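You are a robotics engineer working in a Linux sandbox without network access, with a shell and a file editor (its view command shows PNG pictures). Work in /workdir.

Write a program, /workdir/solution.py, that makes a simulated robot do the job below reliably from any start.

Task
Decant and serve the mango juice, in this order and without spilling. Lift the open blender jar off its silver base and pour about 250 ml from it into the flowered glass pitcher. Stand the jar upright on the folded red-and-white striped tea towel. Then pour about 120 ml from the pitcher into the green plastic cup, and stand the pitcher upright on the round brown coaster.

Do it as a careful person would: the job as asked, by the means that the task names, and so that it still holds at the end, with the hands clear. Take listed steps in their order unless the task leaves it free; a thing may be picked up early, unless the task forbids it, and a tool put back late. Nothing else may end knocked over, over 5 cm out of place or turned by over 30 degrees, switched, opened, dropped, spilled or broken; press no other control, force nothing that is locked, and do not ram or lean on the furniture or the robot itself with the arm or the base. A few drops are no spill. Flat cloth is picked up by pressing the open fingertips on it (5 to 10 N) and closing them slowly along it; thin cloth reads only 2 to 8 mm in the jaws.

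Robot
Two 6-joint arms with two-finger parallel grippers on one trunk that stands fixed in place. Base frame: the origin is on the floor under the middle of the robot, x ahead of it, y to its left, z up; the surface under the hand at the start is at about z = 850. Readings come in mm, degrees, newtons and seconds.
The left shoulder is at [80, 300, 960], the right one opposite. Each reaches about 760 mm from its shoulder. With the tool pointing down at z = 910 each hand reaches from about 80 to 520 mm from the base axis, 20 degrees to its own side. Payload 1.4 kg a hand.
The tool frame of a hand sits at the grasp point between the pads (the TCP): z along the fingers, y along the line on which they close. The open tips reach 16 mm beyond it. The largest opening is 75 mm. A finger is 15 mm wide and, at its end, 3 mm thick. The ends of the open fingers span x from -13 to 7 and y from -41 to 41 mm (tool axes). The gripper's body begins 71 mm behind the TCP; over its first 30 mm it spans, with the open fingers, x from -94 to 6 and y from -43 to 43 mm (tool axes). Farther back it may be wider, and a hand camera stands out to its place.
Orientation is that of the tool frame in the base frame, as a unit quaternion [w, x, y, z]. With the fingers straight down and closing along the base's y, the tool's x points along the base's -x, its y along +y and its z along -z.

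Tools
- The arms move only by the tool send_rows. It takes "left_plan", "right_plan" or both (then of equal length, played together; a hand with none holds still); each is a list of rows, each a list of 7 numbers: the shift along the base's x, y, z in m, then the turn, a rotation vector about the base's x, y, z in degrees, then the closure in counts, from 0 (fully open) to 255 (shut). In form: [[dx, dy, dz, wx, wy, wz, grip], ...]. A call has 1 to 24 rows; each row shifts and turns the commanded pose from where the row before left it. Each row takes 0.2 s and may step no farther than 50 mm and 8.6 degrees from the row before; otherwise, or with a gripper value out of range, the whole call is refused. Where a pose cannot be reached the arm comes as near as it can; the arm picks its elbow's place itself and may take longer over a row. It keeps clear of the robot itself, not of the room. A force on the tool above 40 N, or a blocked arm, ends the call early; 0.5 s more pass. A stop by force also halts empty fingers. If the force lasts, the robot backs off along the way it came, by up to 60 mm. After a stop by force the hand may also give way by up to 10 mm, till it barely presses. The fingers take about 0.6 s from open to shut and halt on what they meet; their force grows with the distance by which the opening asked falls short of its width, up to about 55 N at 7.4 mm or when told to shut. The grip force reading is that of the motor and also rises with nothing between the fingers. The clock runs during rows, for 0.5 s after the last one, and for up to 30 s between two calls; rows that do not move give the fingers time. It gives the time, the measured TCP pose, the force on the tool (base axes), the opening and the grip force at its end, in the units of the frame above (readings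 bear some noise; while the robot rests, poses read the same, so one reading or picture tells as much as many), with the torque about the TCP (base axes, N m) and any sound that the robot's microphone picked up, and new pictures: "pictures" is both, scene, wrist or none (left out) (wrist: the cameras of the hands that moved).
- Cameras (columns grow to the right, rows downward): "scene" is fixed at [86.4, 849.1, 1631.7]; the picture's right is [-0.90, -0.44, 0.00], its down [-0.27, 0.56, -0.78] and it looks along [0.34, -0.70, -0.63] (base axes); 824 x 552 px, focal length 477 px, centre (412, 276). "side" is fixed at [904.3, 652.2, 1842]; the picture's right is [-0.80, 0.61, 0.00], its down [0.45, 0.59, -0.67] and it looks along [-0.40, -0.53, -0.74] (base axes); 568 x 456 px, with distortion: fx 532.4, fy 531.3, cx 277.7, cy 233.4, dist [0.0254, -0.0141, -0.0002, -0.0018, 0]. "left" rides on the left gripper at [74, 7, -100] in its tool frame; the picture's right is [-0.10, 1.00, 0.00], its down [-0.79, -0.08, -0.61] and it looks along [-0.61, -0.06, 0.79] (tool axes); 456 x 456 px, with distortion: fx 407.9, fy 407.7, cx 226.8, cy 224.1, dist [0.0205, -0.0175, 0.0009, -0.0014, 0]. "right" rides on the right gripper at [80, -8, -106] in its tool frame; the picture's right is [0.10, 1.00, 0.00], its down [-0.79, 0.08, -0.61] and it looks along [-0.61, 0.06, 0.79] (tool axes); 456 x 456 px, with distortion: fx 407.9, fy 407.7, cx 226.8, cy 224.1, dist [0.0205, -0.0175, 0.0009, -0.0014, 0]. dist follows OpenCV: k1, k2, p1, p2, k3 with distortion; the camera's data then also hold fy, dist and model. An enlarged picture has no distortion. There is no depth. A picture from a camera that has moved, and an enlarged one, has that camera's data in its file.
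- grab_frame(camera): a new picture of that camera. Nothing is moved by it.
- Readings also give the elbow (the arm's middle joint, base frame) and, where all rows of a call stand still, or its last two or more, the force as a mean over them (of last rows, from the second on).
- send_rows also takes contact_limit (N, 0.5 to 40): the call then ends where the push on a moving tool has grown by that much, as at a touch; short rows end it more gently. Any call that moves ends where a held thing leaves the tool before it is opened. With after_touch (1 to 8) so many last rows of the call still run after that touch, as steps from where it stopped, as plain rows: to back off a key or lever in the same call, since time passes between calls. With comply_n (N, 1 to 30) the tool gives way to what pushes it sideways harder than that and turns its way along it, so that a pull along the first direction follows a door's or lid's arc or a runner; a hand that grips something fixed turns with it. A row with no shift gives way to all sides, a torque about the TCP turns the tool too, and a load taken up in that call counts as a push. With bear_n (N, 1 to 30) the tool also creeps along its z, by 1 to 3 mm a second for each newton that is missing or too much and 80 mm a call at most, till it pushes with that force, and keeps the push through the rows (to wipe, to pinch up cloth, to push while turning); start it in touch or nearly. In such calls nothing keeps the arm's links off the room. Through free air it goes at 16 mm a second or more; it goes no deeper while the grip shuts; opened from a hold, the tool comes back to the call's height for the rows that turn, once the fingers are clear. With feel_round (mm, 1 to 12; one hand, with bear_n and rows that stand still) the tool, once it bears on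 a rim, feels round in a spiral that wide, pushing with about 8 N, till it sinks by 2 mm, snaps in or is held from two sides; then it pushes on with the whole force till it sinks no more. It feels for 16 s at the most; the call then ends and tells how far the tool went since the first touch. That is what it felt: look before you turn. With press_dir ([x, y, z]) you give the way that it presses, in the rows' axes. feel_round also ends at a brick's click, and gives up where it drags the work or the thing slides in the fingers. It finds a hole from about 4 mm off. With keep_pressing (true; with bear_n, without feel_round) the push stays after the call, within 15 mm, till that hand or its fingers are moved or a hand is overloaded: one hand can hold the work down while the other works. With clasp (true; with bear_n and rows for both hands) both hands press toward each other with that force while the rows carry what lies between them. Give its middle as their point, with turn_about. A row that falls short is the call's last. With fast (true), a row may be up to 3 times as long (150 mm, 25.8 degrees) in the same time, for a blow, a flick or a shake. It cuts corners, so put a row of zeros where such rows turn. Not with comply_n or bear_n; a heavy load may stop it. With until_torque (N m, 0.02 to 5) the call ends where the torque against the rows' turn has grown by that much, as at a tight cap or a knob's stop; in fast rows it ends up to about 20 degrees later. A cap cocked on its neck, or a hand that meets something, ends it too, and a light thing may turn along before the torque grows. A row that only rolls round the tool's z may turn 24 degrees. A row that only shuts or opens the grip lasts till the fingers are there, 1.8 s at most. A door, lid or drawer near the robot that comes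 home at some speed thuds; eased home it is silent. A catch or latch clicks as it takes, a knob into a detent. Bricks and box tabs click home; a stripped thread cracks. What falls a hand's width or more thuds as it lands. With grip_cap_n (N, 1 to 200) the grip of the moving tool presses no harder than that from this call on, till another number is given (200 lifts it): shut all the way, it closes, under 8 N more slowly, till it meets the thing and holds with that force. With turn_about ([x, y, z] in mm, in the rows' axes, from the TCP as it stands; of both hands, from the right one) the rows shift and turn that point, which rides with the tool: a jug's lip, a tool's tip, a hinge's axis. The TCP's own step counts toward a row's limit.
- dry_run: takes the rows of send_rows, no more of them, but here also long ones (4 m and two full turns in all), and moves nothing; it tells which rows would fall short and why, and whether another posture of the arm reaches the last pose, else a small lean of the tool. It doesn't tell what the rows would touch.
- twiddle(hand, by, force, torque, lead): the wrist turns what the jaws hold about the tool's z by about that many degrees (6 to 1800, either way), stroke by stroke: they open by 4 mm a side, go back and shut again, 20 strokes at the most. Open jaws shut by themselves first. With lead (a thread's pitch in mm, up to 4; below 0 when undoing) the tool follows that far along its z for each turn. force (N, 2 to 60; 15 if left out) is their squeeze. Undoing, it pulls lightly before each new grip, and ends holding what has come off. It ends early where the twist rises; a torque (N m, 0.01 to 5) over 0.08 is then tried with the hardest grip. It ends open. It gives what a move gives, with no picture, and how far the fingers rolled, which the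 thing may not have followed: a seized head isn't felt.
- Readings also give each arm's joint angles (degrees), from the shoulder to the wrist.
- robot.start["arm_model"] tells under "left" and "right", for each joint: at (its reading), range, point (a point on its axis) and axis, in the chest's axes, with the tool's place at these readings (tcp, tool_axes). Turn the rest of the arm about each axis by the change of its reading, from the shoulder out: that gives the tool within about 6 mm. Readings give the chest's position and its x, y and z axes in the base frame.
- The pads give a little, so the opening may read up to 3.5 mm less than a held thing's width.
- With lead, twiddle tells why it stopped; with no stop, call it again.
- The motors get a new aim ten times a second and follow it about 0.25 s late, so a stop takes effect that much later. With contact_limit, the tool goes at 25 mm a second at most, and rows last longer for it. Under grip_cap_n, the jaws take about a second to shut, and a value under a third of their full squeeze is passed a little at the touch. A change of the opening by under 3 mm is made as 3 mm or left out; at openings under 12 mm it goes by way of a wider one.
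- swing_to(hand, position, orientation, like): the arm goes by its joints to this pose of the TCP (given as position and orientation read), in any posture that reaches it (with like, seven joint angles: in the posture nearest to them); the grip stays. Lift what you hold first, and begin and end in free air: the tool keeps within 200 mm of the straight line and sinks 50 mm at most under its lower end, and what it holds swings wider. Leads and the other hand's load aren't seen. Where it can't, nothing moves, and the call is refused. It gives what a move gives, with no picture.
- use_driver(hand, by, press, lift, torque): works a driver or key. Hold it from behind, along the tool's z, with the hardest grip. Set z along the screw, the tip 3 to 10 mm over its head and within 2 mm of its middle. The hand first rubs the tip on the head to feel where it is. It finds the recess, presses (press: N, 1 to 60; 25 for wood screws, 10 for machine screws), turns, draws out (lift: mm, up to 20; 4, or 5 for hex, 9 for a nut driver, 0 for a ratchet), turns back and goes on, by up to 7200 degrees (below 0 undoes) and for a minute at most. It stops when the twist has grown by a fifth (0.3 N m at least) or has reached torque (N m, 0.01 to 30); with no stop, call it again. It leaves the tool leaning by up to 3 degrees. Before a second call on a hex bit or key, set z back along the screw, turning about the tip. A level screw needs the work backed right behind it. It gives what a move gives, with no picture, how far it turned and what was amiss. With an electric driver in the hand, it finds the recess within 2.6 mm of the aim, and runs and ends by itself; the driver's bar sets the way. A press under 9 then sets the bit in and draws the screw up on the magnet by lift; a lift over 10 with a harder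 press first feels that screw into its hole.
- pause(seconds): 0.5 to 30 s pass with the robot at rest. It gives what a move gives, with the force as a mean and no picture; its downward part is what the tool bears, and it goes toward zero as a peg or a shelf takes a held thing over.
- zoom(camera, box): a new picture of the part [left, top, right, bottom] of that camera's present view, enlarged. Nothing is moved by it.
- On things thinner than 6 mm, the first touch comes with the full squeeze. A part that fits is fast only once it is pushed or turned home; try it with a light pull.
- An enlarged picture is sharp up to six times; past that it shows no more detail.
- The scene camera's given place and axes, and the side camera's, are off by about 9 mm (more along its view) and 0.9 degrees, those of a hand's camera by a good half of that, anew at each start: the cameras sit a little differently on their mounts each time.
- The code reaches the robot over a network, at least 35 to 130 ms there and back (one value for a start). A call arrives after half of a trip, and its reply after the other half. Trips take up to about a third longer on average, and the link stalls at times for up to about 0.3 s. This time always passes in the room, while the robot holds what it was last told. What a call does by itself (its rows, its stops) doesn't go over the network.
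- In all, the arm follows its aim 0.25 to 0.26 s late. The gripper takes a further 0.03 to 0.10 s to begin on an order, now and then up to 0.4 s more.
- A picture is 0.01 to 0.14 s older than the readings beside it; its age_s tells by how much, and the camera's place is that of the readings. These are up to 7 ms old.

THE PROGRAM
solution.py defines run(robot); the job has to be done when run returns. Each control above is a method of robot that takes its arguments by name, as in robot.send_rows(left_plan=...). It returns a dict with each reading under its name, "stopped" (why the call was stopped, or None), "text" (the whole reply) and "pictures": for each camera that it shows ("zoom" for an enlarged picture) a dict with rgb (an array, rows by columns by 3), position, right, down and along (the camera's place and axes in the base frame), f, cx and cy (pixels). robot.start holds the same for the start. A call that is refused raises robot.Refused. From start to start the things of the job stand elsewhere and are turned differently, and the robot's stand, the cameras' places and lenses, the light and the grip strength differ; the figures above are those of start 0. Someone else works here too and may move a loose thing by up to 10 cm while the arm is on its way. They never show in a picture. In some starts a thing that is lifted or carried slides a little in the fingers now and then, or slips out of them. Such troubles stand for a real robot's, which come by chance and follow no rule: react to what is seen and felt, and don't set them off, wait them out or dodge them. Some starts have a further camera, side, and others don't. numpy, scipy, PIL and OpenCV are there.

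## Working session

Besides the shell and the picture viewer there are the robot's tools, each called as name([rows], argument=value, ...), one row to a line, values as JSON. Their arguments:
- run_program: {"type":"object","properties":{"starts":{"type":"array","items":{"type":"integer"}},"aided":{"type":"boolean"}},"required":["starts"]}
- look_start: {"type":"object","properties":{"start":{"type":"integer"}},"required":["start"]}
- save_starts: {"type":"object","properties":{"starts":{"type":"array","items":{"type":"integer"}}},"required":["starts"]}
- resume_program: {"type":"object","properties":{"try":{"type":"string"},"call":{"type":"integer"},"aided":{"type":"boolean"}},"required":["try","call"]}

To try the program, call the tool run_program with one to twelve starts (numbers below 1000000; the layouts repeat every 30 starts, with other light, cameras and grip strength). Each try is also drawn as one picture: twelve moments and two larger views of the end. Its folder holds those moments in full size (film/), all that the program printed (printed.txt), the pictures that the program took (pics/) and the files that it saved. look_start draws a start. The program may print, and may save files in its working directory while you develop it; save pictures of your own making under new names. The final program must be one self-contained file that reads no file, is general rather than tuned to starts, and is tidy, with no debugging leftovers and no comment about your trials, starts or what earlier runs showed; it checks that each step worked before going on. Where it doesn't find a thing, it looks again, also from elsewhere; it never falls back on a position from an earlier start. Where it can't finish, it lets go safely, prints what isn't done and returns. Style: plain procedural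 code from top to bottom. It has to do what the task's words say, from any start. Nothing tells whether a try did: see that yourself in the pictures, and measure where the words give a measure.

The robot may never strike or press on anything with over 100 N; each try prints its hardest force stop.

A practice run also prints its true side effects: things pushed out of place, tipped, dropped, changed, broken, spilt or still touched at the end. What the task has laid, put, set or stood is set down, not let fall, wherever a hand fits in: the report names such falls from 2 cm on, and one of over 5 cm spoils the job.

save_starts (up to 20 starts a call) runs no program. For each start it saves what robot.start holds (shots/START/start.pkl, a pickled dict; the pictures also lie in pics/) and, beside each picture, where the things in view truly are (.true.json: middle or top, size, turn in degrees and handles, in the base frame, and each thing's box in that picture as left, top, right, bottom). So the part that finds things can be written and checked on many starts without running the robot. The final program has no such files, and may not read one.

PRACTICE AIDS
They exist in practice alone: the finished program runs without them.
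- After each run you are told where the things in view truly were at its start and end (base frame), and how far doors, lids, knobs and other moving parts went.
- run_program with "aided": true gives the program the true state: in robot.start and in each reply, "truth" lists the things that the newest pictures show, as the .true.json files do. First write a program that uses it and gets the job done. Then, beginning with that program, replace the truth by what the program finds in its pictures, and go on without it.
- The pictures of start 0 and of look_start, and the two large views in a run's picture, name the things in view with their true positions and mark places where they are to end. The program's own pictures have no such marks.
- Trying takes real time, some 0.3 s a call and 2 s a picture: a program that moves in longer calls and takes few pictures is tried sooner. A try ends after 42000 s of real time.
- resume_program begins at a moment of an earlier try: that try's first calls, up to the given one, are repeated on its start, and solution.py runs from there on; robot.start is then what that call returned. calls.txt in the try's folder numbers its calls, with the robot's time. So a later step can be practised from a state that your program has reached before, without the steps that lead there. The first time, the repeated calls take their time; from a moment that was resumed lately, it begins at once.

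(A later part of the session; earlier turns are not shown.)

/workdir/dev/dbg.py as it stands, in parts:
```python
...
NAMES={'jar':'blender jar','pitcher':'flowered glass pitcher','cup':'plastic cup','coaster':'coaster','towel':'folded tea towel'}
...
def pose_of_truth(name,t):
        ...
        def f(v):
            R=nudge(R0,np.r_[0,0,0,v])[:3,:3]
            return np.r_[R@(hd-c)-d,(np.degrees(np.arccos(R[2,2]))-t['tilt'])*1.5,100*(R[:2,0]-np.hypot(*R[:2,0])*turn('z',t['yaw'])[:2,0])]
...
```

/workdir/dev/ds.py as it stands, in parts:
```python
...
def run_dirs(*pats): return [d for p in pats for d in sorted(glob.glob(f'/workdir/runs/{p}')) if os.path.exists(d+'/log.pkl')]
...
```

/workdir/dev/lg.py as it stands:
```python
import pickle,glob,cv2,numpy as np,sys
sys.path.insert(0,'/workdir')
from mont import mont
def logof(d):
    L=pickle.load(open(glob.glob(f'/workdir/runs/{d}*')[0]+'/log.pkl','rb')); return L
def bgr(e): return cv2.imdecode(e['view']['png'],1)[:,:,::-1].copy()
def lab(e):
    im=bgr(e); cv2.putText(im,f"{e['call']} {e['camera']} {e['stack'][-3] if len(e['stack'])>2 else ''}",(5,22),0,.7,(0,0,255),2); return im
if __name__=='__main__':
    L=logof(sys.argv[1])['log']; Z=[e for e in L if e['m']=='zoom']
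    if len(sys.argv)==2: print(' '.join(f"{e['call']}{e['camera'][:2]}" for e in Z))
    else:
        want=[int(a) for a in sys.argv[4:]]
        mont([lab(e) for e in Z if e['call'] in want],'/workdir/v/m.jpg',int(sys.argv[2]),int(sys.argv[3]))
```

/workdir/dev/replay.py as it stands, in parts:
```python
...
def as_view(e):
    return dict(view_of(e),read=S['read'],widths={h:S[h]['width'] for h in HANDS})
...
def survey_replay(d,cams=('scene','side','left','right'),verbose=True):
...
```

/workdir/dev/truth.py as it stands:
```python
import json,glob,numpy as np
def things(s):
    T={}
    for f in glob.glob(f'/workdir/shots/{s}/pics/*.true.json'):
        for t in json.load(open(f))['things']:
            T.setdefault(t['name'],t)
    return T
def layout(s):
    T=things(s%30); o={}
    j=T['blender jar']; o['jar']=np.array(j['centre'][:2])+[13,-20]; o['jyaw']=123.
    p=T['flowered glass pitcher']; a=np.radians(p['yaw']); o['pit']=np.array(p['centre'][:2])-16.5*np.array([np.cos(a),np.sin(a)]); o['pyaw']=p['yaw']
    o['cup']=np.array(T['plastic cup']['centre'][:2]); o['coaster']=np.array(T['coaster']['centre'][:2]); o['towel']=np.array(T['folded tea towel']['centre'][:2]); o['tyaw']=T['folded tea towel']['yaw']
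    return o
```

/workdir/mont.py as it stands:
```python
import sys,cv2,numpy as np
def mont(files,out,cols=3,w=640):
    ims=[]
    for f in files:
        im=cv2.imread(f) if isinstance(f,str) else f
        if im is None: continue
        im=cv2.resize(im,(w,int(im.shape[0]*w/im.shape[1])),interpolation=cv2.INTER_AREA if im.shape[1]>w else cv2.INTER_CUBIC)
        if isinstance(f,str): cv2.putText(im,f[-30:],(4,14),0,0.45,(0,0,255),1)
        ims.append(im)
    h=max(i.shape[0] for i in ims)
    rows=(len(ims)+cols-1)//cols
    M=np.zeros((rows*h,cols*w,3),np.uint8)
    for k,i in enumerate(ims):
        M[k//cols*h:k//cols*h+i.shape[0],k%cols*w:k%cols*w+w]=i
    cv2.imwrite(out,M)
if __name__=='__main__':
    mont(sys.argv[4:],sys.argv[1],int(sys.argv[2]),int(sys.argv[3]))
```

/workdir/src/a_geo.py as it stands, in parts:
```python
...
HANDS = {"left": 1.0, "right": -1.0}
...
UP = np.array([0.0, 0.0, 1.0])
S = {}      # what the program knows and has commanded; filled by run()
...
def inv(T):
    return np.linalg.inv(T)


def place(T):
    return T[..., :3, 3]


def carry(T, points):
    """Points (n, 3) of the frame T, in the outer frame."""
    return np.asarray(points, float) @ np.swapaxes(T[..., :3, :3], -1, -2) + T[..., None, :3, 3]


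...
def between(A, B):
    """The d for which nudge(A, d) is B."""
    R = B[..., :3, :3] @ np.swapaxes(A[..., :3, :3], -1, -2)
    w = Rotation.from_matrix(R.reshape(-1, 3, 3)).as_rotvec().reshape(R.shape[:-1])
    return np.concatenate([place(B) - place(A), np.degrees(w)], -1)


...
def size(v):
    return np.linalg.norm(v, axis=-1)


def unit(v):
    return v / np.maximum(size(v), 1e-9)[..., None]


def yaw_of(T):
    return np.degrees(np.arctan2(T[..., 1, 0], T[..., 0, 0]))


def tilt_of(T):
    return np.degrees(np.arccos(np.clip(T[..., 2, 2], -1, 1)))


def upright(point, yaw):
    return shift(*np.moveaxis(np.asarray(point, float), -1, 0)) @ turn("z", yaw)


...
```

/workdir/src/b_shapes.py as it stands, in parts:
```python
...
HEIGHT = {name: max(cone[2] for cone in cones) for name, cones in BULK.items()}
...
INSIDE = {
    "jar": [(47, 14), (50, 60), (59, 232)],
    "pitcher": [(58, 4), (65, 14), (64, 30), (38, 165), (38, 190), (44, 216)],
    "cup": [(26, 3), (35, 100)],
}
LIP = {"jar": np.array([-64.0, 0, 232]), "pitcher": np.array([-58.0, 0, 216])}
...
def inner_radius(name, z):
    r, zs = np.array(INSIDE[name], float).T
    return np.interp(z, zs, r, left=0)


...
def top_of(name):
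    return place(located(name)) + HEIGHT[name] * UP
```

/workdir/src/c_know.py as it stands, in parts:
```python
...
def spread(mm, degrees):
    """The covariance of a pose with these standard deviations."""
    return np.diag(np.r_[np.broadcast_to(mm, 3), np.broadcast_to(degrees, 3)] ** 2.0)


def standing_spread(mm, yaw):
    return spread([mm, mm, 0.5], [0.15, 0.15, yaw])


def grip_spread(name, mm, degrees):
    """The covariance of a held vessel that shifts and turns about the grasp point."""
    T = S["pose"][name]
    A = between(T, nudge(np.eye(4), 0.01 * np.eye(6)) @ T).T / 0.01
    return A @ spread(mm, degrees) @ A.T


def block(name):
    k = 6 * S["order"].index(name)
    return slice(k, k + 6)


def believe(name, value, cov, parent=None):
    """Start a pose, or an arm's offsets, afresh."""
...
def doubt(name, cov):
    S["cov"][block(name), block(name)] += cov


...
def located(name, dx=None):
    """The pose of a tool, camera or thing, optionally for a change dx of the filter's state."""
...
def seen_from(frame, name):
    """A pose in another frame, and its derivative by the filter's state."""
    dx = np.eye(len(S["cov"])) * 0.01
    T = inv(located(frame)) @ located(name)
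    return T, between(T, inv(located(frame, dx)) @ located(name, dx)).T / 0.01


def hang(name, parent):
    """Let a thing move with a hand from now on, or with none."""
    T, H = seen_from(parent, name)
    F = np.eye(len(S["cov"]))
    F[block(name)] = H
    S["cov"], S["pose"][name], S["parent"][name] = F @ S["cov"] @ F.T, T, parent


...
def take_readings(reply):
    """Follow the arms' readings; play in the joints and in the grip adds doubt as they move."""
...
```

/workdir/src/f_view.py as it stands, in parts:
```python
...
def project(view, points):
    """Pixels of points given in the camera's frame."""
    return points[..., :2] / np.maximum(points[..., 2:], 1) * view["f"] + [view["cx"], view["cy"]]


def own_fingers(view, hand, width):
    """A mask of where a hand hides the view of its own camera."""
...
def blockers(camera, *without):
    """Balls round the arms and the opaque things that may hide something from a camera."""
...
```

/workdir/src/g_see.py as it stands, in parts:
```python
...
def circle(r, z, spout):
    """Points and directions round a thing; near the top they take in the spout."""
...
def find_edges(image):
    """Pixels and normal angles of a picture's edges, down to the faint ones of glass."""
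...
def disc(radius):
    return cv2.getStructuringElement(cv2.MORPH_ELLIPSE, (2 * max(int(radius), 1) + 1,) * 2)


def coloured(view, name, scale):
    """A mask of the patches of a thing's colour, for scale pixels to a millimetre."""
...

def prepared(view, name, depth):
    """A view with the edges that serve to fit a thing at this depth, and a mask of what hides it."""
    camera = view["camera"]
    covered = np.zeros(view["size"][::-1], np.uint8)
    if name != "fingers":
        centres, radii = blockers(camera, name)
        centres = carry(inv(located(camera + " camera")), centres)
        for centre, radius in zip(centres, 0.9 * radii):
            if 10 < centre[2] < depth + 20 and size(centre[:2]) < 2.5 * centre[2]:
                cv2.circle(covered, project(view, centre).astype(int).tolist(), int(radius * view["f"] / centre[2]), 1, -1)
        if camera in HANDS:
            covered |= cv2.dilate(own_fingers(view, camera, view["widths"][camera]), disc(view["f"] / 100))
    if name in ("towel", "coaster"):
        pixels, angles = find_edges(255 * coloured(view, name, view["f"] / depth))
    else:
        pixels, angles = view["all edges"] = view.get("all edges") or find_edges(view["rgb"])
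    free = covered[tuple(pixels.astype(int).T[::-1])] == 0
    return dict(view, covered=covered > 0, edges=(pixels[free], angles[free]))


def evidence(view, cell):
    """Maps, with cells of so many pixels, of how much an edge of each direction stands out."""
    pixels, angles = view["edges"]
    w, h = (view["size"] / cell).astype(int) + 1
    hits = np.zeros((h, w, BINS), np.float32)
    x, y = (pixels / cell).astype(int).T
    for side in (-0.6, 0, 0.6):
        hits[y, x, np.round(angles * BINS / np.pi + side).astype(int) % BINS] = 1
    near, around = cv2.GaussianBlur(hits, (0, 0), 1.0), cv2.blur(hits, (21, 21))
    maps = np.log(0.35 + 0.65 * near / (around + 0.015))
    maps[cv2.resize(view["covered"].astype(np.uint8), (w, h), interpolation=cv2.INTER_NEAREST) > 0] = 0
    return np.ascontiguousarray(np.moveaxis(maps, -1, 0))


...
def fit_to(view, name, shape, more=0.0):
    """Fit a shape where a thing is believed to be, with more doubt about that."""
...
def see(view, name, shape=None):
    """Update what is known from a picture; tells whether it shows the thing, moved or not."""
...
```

```bash
cd /workdir; cat > src/g_tell.py <<'EOF'


# ---------------------------------------------------------------- measuring the juice

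# For each vessel: the colour channel that red is held against, and a clear step of that tint.
TINT = {"jar": (2, 0.2), "pitcher": (2, 0.04), "cup": (1, 0.2)}


def level_in(view, name):
    """The height of the juice's edge on a vessel's far wall, how clear it is, and the lowest height in view."""
    T = seen_from(view["camera"] + " camera", name)[0]
    eye, up = place(inv(T)), unit(located(name)[2, :3])
    levels = np.arange(INSIDE[name][0][1], 0.8 * HEIGHT[name], 0.25)[:, None]
    a = np.arctan2(-eye[1], -eye[0]) + np.radians(np.linspace(-55, 55, 45))
    out, z = np.stack([np.cos(a), np.sin(a), 0 * a], -1), levels + 0 * a
    for _ in range(2):
        z = levels - inner_radius(name, np.maximum(z, levels[0])) * (out @ up) / up[2]
    wall = out * inner_radius(name, np.maximum(z, levels[0]))[..., None] + z[..., None] * UP
    pixels = (project(view, carry(T, wall)) - 0.5).astype(np.float32)
    rgb = cv2.GaussianBlur(view["rgb"].astype(np.float32), (0, 0), 1) / S["lens"][view["camera"]]["white"]
    other, step = TINT[name]
    tint = (rgb[..., 0] - rgb[..., other]) / (rgb[..., 0] + rgb[..., other] + 0.05)
    tint[covered_in(view, name, size(eye))] = np.nan
    tint = cv2.remap(tint.astype(np.float32), pixels, None, cv2.INTER_LINEAR, borderValue=np.nan)
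    if name == "cup":
        at_rim = wall + (eye - wall) * (HEIGHT[name] - wall[..., 2:]) / (eye[2] - wall[..., 2:])
        tint[size(at_rim[..., :2]) > inner_radius(name, HEIGHT[name]) - 1] = np.nan
    drop = cv2.filter2D(tint, -1, np.r_[np.ones(8), 0, -np.ones(8)][:, None] / 8)
    count = np.isfinite(drop).sum(1)
    clear = np.nansum(np.tanh(drop / step), 1) / np.maximum(count, 16)
    clear[count < 8] = 0
    k = np.argmax(clear)
    near = slice(max(k - 8, 0), k + 9)
    weight = np.maximum(clear[near] - 0.6 * clear[k], 1e-9)
    return np.average(levels[near, 0], weights=weight), clear[k], levels[np.argmax(count >= 12), 0], tint
EOF
python - <<'EOF'
s=open('/workdir/src/g_see.py').read()
a=s.index('def prepared'); b=s.index('def evidence')
s=s[:a]+'''def covered_in(view, name, depth):
    """A mask of where the arms and the opaque things hide a thing at this depth."""
    camera = view["camera"]
    covered = np.zeros(view["size"][::-1], np.uint8)
    if name != "fingers":
        centres, radii = blockers(camera, name)
        centres = carry(inv(located(camera + " camera")), centres)
        for centre, radius in zip(centres, 0.9 * radii):
            if 10 < centre[2] < depth + 20 and size(centre[:2]) < 2.5 * centre[2]:
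                cv2.circle(covered, project(view, centre).astype(int).tolist(), int(radius * view["f"] / centre[2]), 1, -1)
        if camera in HANDS:
            covered |= cv2.dilate(own_fingers(view, camera, view["widths"][camera]), disc(view["f"] / 100))
    return covered > 0


def prepared(view, name, depth):
    """A view with the edges that serve to fit a thing at this depth."""
    covered = covered_in(view, name, depth)
    if name in ("towel", "coaster"):
        pixels, angles = find_edges(255 * coloured(view, name, view["f"] / depth))
    else:
        pixels, angles = view["all edges"] = view.get("all edges") or find_edges(view["rgb"])
    free = ~covered[tuple(pixels.astype(int).T[::-1])]
    return dict(view, covered=covered, edges=(pixels[free], angles[free]))


'''+s[b:]
open('/workdir/src/g_see.py','w').write(s+'\n')
EOF
cat > dev/track.py <<'EOF'
"replay the tracking over the old aided logs"
from replay import *
def track(d,cams):
    L,last=survey_replay(d,cams,False); k=d.split('/')[-1]; out=[]; lev=[]
    believe('blender',upright([*place(located('jar'))[:2],850],0),standing_spread(5,5)); S['found'].append('blender')
    stage=0; onblender=True; prev=None
    for e in L:
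        st=e['stack']
        if e['m']!='zoom':
            take_readings(e['reply']); holds={h:e['arms'][h]['holds'] for h in HANDS}
        else: holds={h:e['S'][h]['holds'] for h in HANDS}
        for h in HANDS:
            if holds[h] and not S[h]['holds']:
                n=holds[h]; doubt(n,spread(2.,2.)); hang(n,h); S[h]['holds']=n
            elif S[h]['holds'] and not holds[h]:
                n=S[h]['holds']; T=located(n); z=850 if 'shift_pitcher' in st else top_of('towel' if n=='jar' else 'coaster')[2]
                believe(n,upright([*place(T)[:2],z],yaw_of(T)),standing_spread(10,8)); S[h]['holds']=None
                if 'stand' in st: stage+=1
        if e['m']!='zoom' or (e['camera'] not in cams and e['camera'] not in HANDS): continue
        tr={t['name']:t for t in e['reply'].get('truth') or []}; last.update(tr)
        n='pitcher' if 'shift_pitcher' in st or stage>=1 and not('stand' in st and stage==1 and not any(holds.values())) else 'jar'
        into,onto={'jar':('pitcher','towel'),'pitcher':('cup','coaster')}[n]
        names=[into,n] if 'pour' in st else [onto,n] if 'stand' in st else [n]
        if 'grip_and_lift' in st and prev is not None and prev['m']!='zoom': doubt(n,grip_spread(n,3,2))
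        v=as_view(e); txt=f"{e['call']:3d} {e['camera']:5s} {[s for s in st if s in('inspect','reach_grasp','grip_and_lift','pour','stand')][-1]:13s}"
        for m in names:
            c0=np.trace(S['cov'][block(m),block(m)]); f=fit_to(v,m,m); ok=see(v,m)
            txt+=f" | {m[:3]} {f['score']:3.0f} {f['share']:.2f} {'ok' if ok else '--'}"
            if ok and m in TINT and tilt_of(located(m))<20:
                l,c,lo,_=level_in(v,m); el=np.degrees(np.arcsin(unit(place(located(v['camera']+' camera'))-place(located(m))-l*UP)[2]))
                txt+=f" L{l:5.1f} c{c:.2f} lo{lo:.0f} el{el:.0f}"; lev.append((e['call'],e['camera'],m,l,c,lo,el,dict(e['S']['juice']),f['score'],tilt_of(located(m)),st))
        if NAMES[n] in tr:
            W=pose_of_truth(n,tr[NAMES[n]]); E=located(n); dd=between(W,E); txt+=f" || rot {dd[3:]} tilt {tilt_of(W):.1f} {tilt_of(E)-tilt_of(W):+.1f}"
            if len(names)>1:
                o=names[0]; p=LIP[n] if 'pour' in st else 0*UP
                txt+=f" rel {(carry(E,[p])[0]-place(located(o)))-(carry(W,[p])[0]-place(pose_of_truth(o,last[NAMES[o]])))}"
        out.append(txt); prev=e
    open(f'/workdir/v/track_{k}.txt','w').write('\n'.join(out)+'\n'); pickle.dump(lev,open(f'/workdir/v/lev_{k}.pkl','wb'))
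def job(a): track(*a)
if __name__=='__main__':
    from multiprocessing import Pool
    with Pool(2) as p: p.map(job,[(d,sys.argv[1].split(',')) for d in run_dirs(*sys.argv[2:])],1)
EOF
cd dev; export OMP_NUM_THREADS=1; time python track.py scene,side,left,right 012_start5 012_start8; cat ../v/track_012_start5.txt
```

```text
 31 scene inspect       | jar  34 0.78 ok L 74.8 c0.54 lo54 el63 || rot [ 0.1 -0.1  0.4] tilt 0.0 +0.2
 32 side  inspect       | jar  26 0.70 ok L 73.1 c0.66 lo40 el48 || rot [ 0.1 -0.1  0.3] tilt 0.0 +0.2
 33 left  inspect       | jar   8 0.67 ok L 69.9 c0.47 lo40 el27 || rot [ 0.1 -0.1  0.5] tilt 0.0 +0.2
 39 left  reach_grasp   | jar  13 0.85 ok L 94.8 c0.27 lo107 el-16 || rot [ 0.  -0.1  0.5] tilt 0.0 +0.1
 44 left  reach_grasp   | jar  19 0.88 ok L 99.3 c0.28 lo95 el-19 || rot [-0.  -0.1  0.5] tilt 0.0 +0.1
 50 left  reach_grasp   | jar  15 0.89 ok L146.9 c0.00 lo132 el-36 || rot [-0.  -0.1  0.5] tilt 0.0 +0.1
 52 left  reach_grasp   | jar  12 0.90 ok L177.1 c0.00 lo174 el-47 || rot [-0.  -0.1  0.5] tilt 0.0 +0.1
 55 left  grip_and_lift | jar  11 0.84 ok L184.5 c0.00 lo173 el-49 || rot [-0.3  0.4 -0.7] tilt 0.0 +0.5
 58 left  grip_and_lift | jar   9 0.84 ok L174.8 c0.00 lo182 el-48 || rot [-0.  -0.7 -1.6] tilt 1.0 -0.6
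 62 scene pour          | pit  24 0.65 ok L 10.9 c0.01 lo4 el64 | jar  35 0.76 ok L 74.0 c0.38 lo14 el52 || rot [-0.3  1.  -0.1] tilt 4.9 -0.2 rel [-1.  -2.6  1.6]
 63 side  pour          | pit   1 0.52 -- | jar  29 0.90 ok L 72.9 c0.46 lo14 el58 || rot [-0.6  0.7  0. ] tilt 4.9 -0.5 rel [-2.4 -0.9  1.4]
 64 right pour          | pit  17 0.63 ok L 11.2 c0.26 lo4 el41 | jar  24 0.69 ok L 72.6 c0.29 lo14 el11 || rot [-0.6  0.7  0.1] tilt 4.9 -0.5 rel [-2.5 -0.7  1.6]
 65 left  pour          | pit   0 0.00 -- | jar   8 0.83 ok L181.4 c0.00 lo14 el-48 || rot [-0.7  0.8  0.1] tilt 4.9 -0.5 rel [-2.2 -0.6  1.7]
 67 scene pour          | pit  21 0.66 ok L152.4 c0.01 lo4 el61 | jar  20 0.71 ok || rot [-0.5  0.9  0.4] tilt 53.8 -0.1 rel [-3.5 -0.  -2.3]
 68 side  pour          | pit -15 0.31 -- | jar  43 0.90 ok || rot [-0.6  0.7  0.7] tilt 53.8 -0.3 rel [-2.2 -0.5 -0.1]
 69 right pour          | pit  18 0.66 ok L 10.6 c0.26 lo4 el41 | jar  26 0.75 ok || rot [-0.8  0.5  0.7] tilt 53.8 -0.5 rel [0.4 5.6 0.6]
 71 scene pour          | pit  23 0.67 ok L151.4 c0.01 lo4 el61 | jar  23 0.71 ok || rot [0.4 0.1 0.1] tilt 65.9 +0.4 rel [-3.  -0.7 -2. ]
 72 side  pour          | pit  -6 0.37 -- | jar  34 0.76 ok || rot [0.1 0.2 0.1] tilt 65.9 +0.2 rel [-3.3 -0.8 -1.4]
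 73 right pour          | pit  16 0.62 ok L 10.9 c0.25 lo4 el41 | jar  29 0.78 ok || rot [0.1 0.1 0.1] tilt 65.9 +0.1 rel [-3.1 -0.8 -0.4]
 76 right pour          | pit  10 0.61 ok L 10.7 c0.49 lo4 el41 | jar  20 0.69 ok || rot [-0.4  0.2  1. ] tilt 75.0 -0.3 rel [-1.2 -0.9  0.2]
 79 right pour          | pit  15 0.63 ok L 10.8 c0.69 lo4 el41 | jar  30 0.80 ok || rot [-0.5  0.5  2. ] tilt 67.8 -0.3 rel [1.8 1.6 1.3]
 80 right pour          | pit  19 0.68 ok L 10.8 c0.75 lo4 el41 | jar   8 0.74 ok || rot [-0.5  0.5  2. ] tilt 67.8 -0.3 rel [2.1 1.5 1.5]
 83 right pour          | pit  13 0.62 ok L 16.7 c0.47 lo4 el41 | jar  21 0.68 ok || rot [ 0.3 -0.1 -1. ] tilt 77.0 +0.2 rel [-4.1 -0.9 -0.1]
 86 right pour          | pit  17 0.63 ok L 13.7 c0.59 lo4 el41 | jar  31 0.80 ok || rot [-0.3  0.5  0.9] tilt 69.1 -0.1 rel [0.2 0.  0.9]
 87 right pour          | pit  21 0.71 ok L 14.4 c0.65 lo4 el41 | jar   5 0.73 ok || rot [-0.3  0.4  1. ] tilt 69.1 -0.1 rel [0.6 0.1 1. ]
 90 right pour          | pit  13 0.62 ok L 19.7 c0.56 lo4 el40 | jar  19 0.63 ok || rot [0.1 0.4 0. ] tilt 78.8 +0.3 rel [-3.1 -1.7 -0.5]
 93 right pour          | pit  14 0.62 ok L 18.2 c0.53 lo4 el40 | jar  27 0.76 ok || rot [-0.3  0.3 -0.1] tilt 71.8 -0.2 rel [-1.2 -0.2  0.5]
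 94 right pour          | pit  20 0.70 ok L 18.3 c0.63 lo4 el40 | jar   6 0.78 ok || rot [-0.4  0.3  0.1] tilt 71.8 -0.3 rel [-0.7 -0.2  0.7]
 97 right pour          | pit  13 0.62 ok L 22.5 c0.44 lo4 el40 | jar  20 0.66 ok || rot [0.1 0.7 0.6] tilt 80.5 +0.4 rel [-2.4 -0.6 -0.7]
100 right pour          | pit  14 0.62 ok L 22.0 c0.47 lo4 el40 | jar  23 0.72 ok || rot [-0.3  0.3 -0.8] tilt 73.3 -0.2 rel [-3.1 -1.1  0.8]
101 right pour          | pit  20 0.68 ok L 22.4 c0.60 lo4 el40 | jar   4 0.67 ok || rot [-0.5  0.3 -0.7] tilt 73.3 -0.3 rel [-2.9 -1.4  1.2]
102 scene pour          | pit  31 0.82 ok L 27.3 c0.42 lo4 el64 | jar   9 0.89 ok || rot [-0.5  0.4 -0.7] tilt 73.3 -0.3 rel [-2.9 -2.2  1.3]
103 side  pour          | pit  -9 0.38 -- | jar  33 0.75 ok || rot [-0.4 -0.  -0.4] tilt 73.3 -0.4 rel [-2.6 -1.5  1. ]
104 right pour          | pit  18 0.67 ok L 22.2 c0.57 lo4 el40 | jar   8 0.72 ok || rot [-0.4 -0.1 -0.5] tilt 73.3 -0.4 rel [-2.7 -1.7  1.3]
107 left  pour          | pit   0 0.00 -- | jar   7 0.76 ok L175.3 c0.01 lo168 el-47 || rot [-0.  -0.6  1. ] tilt 5.0 -0.2 rel [-1.1 -2.   2. ]
108 right pour          | pit   4 0.76 ok L170.1 c0.32 lo164 el24 | jar  32 0.75 ok L 47.9 c0.45 lo14 el16 || rot [ 0.4 -0.1  0.5] tilt 5.0 +0.3 rel [-2.4 -2.6  0.7]
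113 scene stand         | tow   3 0.48 -- | jar  35 0.74 ok L 47.2 c0.55 lo14 el46 || rot [0.3 0.2 1.2] tilt 2.0 -0.2 rel [-0.2  0.3  2.2]
114 side  stand         | tow  -9 0.23 -- | jar  27 0.80 ok L 45.0 c0.56 lo14 el69 || rot [0.4 0.3 1.1] tilt 2.0 -0.2 rel [-0.5  0.1  1.9]
115 right stand         | tow  15 0.71 ok | jar  38 0.81 ok L 50.1 c0.33 lo14 el10 || rot [0.6 0.5 1.2] tilt 2.0 -0.3 rel [-0.2 -0.2  3.8]
116 left  stand         | tow   0 0.00 -- | jar  10 0.86 ok L174.3 c0.00 lo177 el-48 || rot [0.5 0.4 1.2] tilt 2.0 -0.3 rel [-0.2 -0.2  3.6]
121 scene stand         | tow  -5 0.33 -- | jar  30 0.77 ok L 47.7 c0.61 lo14 el48 || rot [ 0.5 -0.4  1. ] tilt 1.0 -0.4 rel [ 1.5 -0.   2.8]
122 side  stand         | tow -11 0.25 -- | jar  20 0.72 ok L 43.3 c0.42 lo14 el71 || rot [ 0.7 -0.2  1. ] tilt 1.0 -0.1 rel [0.8 0.4 1.9]
123 right stand         | tow  -3 0.46 -- | jar  47 0.88 ok L 48.7 c0.61 lo14 el19 || rot [ 0.8 -0.1  1. ] tilt 1.0 -0.0 rel [0.7 0.5 2.4]
125 scene stand         | tow  -6 0.32 -- | jar  36 0.80 ok L 46.9 c0.57 lo14 el49 || rot [ 0.4 -0.2  1.4] tilt 1.0 +0.4 rel [ 1.  -0.1  3.6]
126 side  stand         | tow -12 0.25 -- | jar  21 0.76 ok L 42.0 c0.31 lo14 el71 || rot [ 0.4 -0.1  1.3] tilt 1.0 +0.4 rel [ 0.6 -0.1  3.2]
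127 right stand         | tow -10 0.31 -- | jar  47 0.82 ok L 48.7 c0.59 lo14 el22 || rot [ 0.3 -0.1  1.3] tilt 1.0 +0.3 rel [ 0.6 -0.2  3.5]
132 scene stand         | tow  -5 0.34 -- | jar -39 0.16 ok L 47.9 c0.57 lo14 el50 || rot [-0.  -0.  -6.3] tilt 0.0 +0.0 rel [0.1 0.4 0.3]
133 side  stand         | tow  -5 0.31 -- | jar  -1 0.55 ok L 42.4 c0.33 lo14 el71 || rot [-0.   0.1  0.7] tilt 0.0 +0.1 rel [ 1.5 -2.3  0.4]
134 right stand         | tow  -4 0.47 -- | jar  50 0.89 ok L 49.1 c0.61 lo14 el24 || rot [0.  0.1 0.7] tilt 0.0 +0.1 rel [ 0.6 -1.6  1.8]
135 left  stand         | tow   0 0.00 -- | jar  15 0.91 ok L178.6 c0.02 lo66 el-32 || rot [0.  0.1 0.7] tilt 0.0 +0.1 rel [ 0.3 -1.6  1.9]
140 scene inspect       | pit  31 0.84 ok L 26.7 c0.41 lo4 el64 || rot [-0.   0.2  0.7] tilt 0.0 +0.2
141 side  inspect       | pit   4 0.64 -- || rot [-0.   0.2  0.7] tilt 0.0 +0.2
142 left  inspect       | pit  19 0.71 ok L 22.3 c0.76 lo4 el43 || rot [-0.   0.2  0.7] tilt 0.0 +0.2
145 left  reach_grasp   | pit  12 0.74 ok L 94.6 c0.13 lo94 el-8 || rot [-0.   0.2  0.7] tilt 0.0 +0.2
147 left  reach_grasp   | pit  14 0.76 ok L 94.5 c0.14 lo94 el-8 || rot [-0.   0.2  0.7] tilt 0.0 +0.2
152 left  reach_grasp   | pit  13 0.81 ok L159.6 c0.07 lo94 el-31 || rot [-0.   0.2  0.7] tilt 0.0 +0.2
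154 left  reach_grasp   | pit  10 0.81 ok L147.0 c0.14 lo136 el-33 || rot [-0.   0.2  0.7] tilt 0.0 +0.2
157 left  grip_and_lift | pit   7 0.76 ok L146.0 c0.13 lo134 el-34 || rot [-0.2  0.1 -0.2] tilt 0.0 +0.2
161 left  grip_and_lift | pit   7 0.74 ok L158.4 c0.25 lo135 el-37 || rot [-0.1  0.9  0.6] tilt 2.0 -0.7
164 scene pour          | cup  11 0.68 ok L  8.7 c0.11 lo3 el64 | pit  19 0.74 ok L 17.0 c0.47 lo4 el64 || rot [-0.5 -0.3  0.4] tilt 3.2 +0.0 rel [0.5 1.9 2.4]
165 side  pour          | cup  30 0.96 ok L 67.3 c0.01 lo25 el52 | pit   2 0.57 -- || rot [-0.5 -0.3  0.4] tilt 3.2 +0.0 rel [0.5 1.9 2.3]
166 right pour          | cup  27 0.97 ok L 65.1 c0.02 lo24 el51 | pit  11 0.93 ok L 20.7 c0.62 lo4 el27 || rot [-0.4 -0.3  0.4] tilt 3.2 +0.1 rel [-0.4  1.8  0.9]
167 left  pour          | cup   0 0.00 -- | pit   9 0.84 ok L147.9 c0.12 lo148 el-35 || rot [-0.9 -0.9  0.2] tilt 3.1 +0.3 rel [-0.6  3.   0.8]
173 scene pour          | cup  18 0.83 ok L  8.5 c0.11 lo3 el64 | pit  23 0.87 ok || rot [0.9 0.1 0.8] tilt 64.8 +0.5 rel [-1.4  0.5 -3.7]
174 side  pour          | cup   6 0.71 ok L 41.6 c0.13 lo35 el52 | pit  13 0.75 ok || rot [0.7 0.8 1. ] tilt 65.1 -0.2 rel [ 1.  -2.7 -2.7]
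175 right pour          | cup  27 0.96 ok L 69.4 c0.01 lo24 el51 | pit   5 0.58 ok || rot [0.6 0.8 1.2] tilt 65.1 -0.2 rel [ 0.7 -1.8 -0.5]
177 scene pour          | cup  14 0.76 ok L  8.6 c0.12 lo3 el64 | pit  16 0.83 ok || rot [0.2 0.5 1.1] tilt 77.1 -0.2 rel [-1.2 -1.5 -0.4]
178 side  pour          | cup   3 0.50 -- | pit   5 0.71 ok || rot [0.3 0.4 0.9] tilt 77.1 -0.1 rel [-0.8 -1.   0.1]
179 right pour          | cup  28 0.97 ok L 27.1 c0.03 lo24 el55 | pit   9 0.60 ok || rot [0.2 0.3 1. ] tilt 77.1 -0.1 rel [-0.5 -1.1  0.3]
182 right pour          | cup  25 0.98 ok L 73.8 c0.02 lo24 el51 | pit  12 0.61 ok || rot [-0.2  1.2  1.1] tilt 86.0 -1.0 rel [-1.3 -1.9  2.7]
185 right pour          | cup  27 0.97 ok L 62.1 c0.02 lo24 el52 | pit  18 0.70 ok || rot [-0.1  0.4 -0.4] tilt 79.0 -0.3 rel [-0.8  1.1  1.3]
186 right pour          | cup  24 0.98 ok L 24.5 c0.09 lo24 el55 | pit   1 0.70 -- || rot [-0.1  0.3 -0.4] tilt 79.0 -0.3 rel [-0.7  1.1  1.3]
189 right pour          | cup  24 0.91 ok L 77.6 c0.01 lo24 el50 | pit  13 0.64 ok || rot [0.3 0.2 1. ] tilt 87.0 +0.1 rel [-0.3 -1.8  2. ]
192 right pour          | cup  26 0.97 ok L 76.4 c0.02 lo24 el50 | pit  17 0.67 ok || rot [0.1 0.5 1.4] tilt 80.2 -0.3 rel [ 1.1 -0.9  2.4]
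193 right pour          | cup  24 0.98 ok L 74.1 c0.03 lo24 el51 | pit   2 0.81 -- || rot [0.1 0.5 1.4] tilt 80.2 -0.3 rel [ 1.1 -0.9  2.3]
196 right pour          | cup  24 0.89 ok L 23.7 c0.05 lo24 el55 | pit  13 0.64 ok || rot [0.4 0.4 2.3] tilt 88.0 -0.0 rel [ 0.6 -3.1  0.4]
199 right pour          | cup  24 0.91 ok L 63.7 c0.02 lo24 el52 | pit  14 0.65 ok || rot [0.2 0.3 1.1] tilt 80.9 -0.0 rel [ 1.  -0.9  1.6]
200 right pour          | cup  23 0.93 ok L 25.3 c0.04 lo24 el55 | pit   1 0.71 -- || rot [0.2 0.2 1.1] tilt 80.9 -0.0 rel [ 1.  -0.8  1.6]
203 right pour          | cup  21 0.88 ok L 25.9 c0.03 lo24 el55 | pit  14 0.65 ok || rot [0.2 0.2 0.8] tilt 89.2 -0.0 rel [-0.9 -2.1  0.6]
206 right pour          | cup  22 0.87 ok L 31.4 c0.04 lo24 el55 | pit  14 0.64 ok || rot [0.3 0.2 1.6] tilt 82.2 +0.1 rel [ 1.3 -1.8  0.4]
207 right pour          | cup  22 0.96 ok L 28.0 c0.04 lo24 el55 | pit   3 0.82 -- || rot [0.3 0.1 1.6] tilt 82.2 +0.1 rel [ 1.3 -1.8  0.4]
208 scene pour          | cup  11 0.76 ok L  9.6 c0.31 lo3 el64 | pit  13 0.80 ok || rot [0.2 0.1 1.7] tilt 82.2 +0.1 rel [ 1.3 -1.6  0.3]
209 side  pour          | cup   0 0.00 -- | pit   2 0.65 -- || rot [0.2 0.1 1.7] tilt 82.2 +0.1 rel [ 1.3 -1.6  0.3]
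210 right pour          | cup  22 0.95 ok L 27.4 c0.02 lo24 el55 | pit   3 0.69 -- || rot [0.3 0.1 1.7] tilt 82.2 +0.1 rel [ 1.3 -1.6  0.3]
213 left  pour          | cup   0 0.00 -- | pit   8 0.76 ok L143.1 c0.12 lo136 el-32 || rot [-1.   0.5 -0.1] tilt 5.1 -0.5 rel [-1.6  1.9  5.6]
214 right pour          | cup  11 1.00 ok L 27.1 c0.06 lo25 el55 | pit  18 0.84 ok L 21.2 c0.44 lo4 el31 || rot [-0.5  0.1 -0.2] tilt 5.1 -0.4 rel [-1.1  2.4  1.1]
218 scene stand         | coa  11 0.71 ok | pit  24 0.77 ok L 17.5 c0.81 lo4 el56 || rot [ 0.2  0.9 -0.5] tilt 2.9 +0.6 rel [-1.3  1.2  1.7]
219 side  stand         | coa  -2 0.00 -- | pit  11 0.67 ok L 14.1 c0.70 lo4 el60 || rot [ 0.   0.8 -0. ] tilt 2.9 +0.6 rel [-1.5  1.   1.1]
220 right stand         | coa  19 1.00 ok | pit  18 0.77 ok L 21.8 c0.51 lo4 el18 || rot [-0.   0.7  0. ] tilt 2.9 +0.5 rel [-1.2  0.9  1.9]
221 left  stand         | coa   0 0.00 -- | pit  11 0.87 ok L144.4 c0.12 lo148 el-34 || rot [0.  0.7 0. ] tilt 2.9 +0.5 rel [-1.2  0.9  1.9]
226 scene stand         | coa  -6 0.28 -- | pit  23 0.79 ok L 13.8 c0.68 lo4 el59 || rot [0.  0.4 0.6] tilt 1.1 +0.4 rel [-0.4 -0.8  2.7]
227 side  stand         | coa  -6 0.00 -- | pit  10 0.64 ok L 10.7 c0.67 lo4 el63 || rot [-0.1  0.3  0.5] tilt 1.1 +0.3 rel [-1.  -0.5  1.4]
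228 right stand         | coa   8 0.64 ok | pit  26 0.83 ok L 22.6 c0.68 lo4 el29 || rot [-0.2  0.4  0.5] tilt 1.1 +0.3 rel [-0.8 -0.   2.5]
232 scene stand         | coa -15 0.04 -- | pit  26 0.79 ok L 13.3 c0.69 lo4 el60 || rot [-0.2  0.   0.5] tilt 0.0 +0.2 rel [-0.1  0.7  2.2]
233 side  stand         | coa  -7 0.00 -- | pit  12 0.68 ok L  7.4 c0.52 lo4 el63 || rot [-0.3  0.1  0.5] tilt 0.0 +0.3 rel [-0.5  0.6  1.9]
234 right stand         | coa  -7 0.26 -- | pit  26 0.78 ok L 21.5 c0.71 lo4 el32 || rot [-0.2 -0.4  0.2] tilt 0.0 +0.4 rel [1.5 2.5 3.8]
239 scene stand         | coa -15 0.05 -- | pit -24 0.36 ok L 12.7 c0.57 lo4 el60 || rot [ 0.  -0.   0.9] tilt 0.0 +0.0 rel [-0.4  2.5  0.1]
240 side  stand         | coa -10 0.00 -- | pit  19 0.75 ok L  7.1 c0.42 lo4 el63 || rot [ 0.  -0.   0.8] tilt 0.0 +0.0 rel [-0.3  2.1  0.3]
241 right stand         | coa -16 0.00 -- | pit  19 0.75 ok L 23.3 c0.64 lo4 el34 || rot [ 0.  -0.   0.8] tilt 0.0 +0.0 rel [0.3 2.6 1.1]
242 left  stand         | coa   0 0.00 -- | pit  22 0.89 ok L169.9 c0.21 lo83 el-25 || rot [ 0.  -0.   0.8] tilt 0.0 +0.0 rel [0.3 2.6 1. ]
real	0m56.599s
user	1m47.214s
sys	0m1.750s
```

```bash
cd /workdir/dev; python lg.py 012_start5 3 660 140 142 239 240 241 220
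```

```text
(no output)
```

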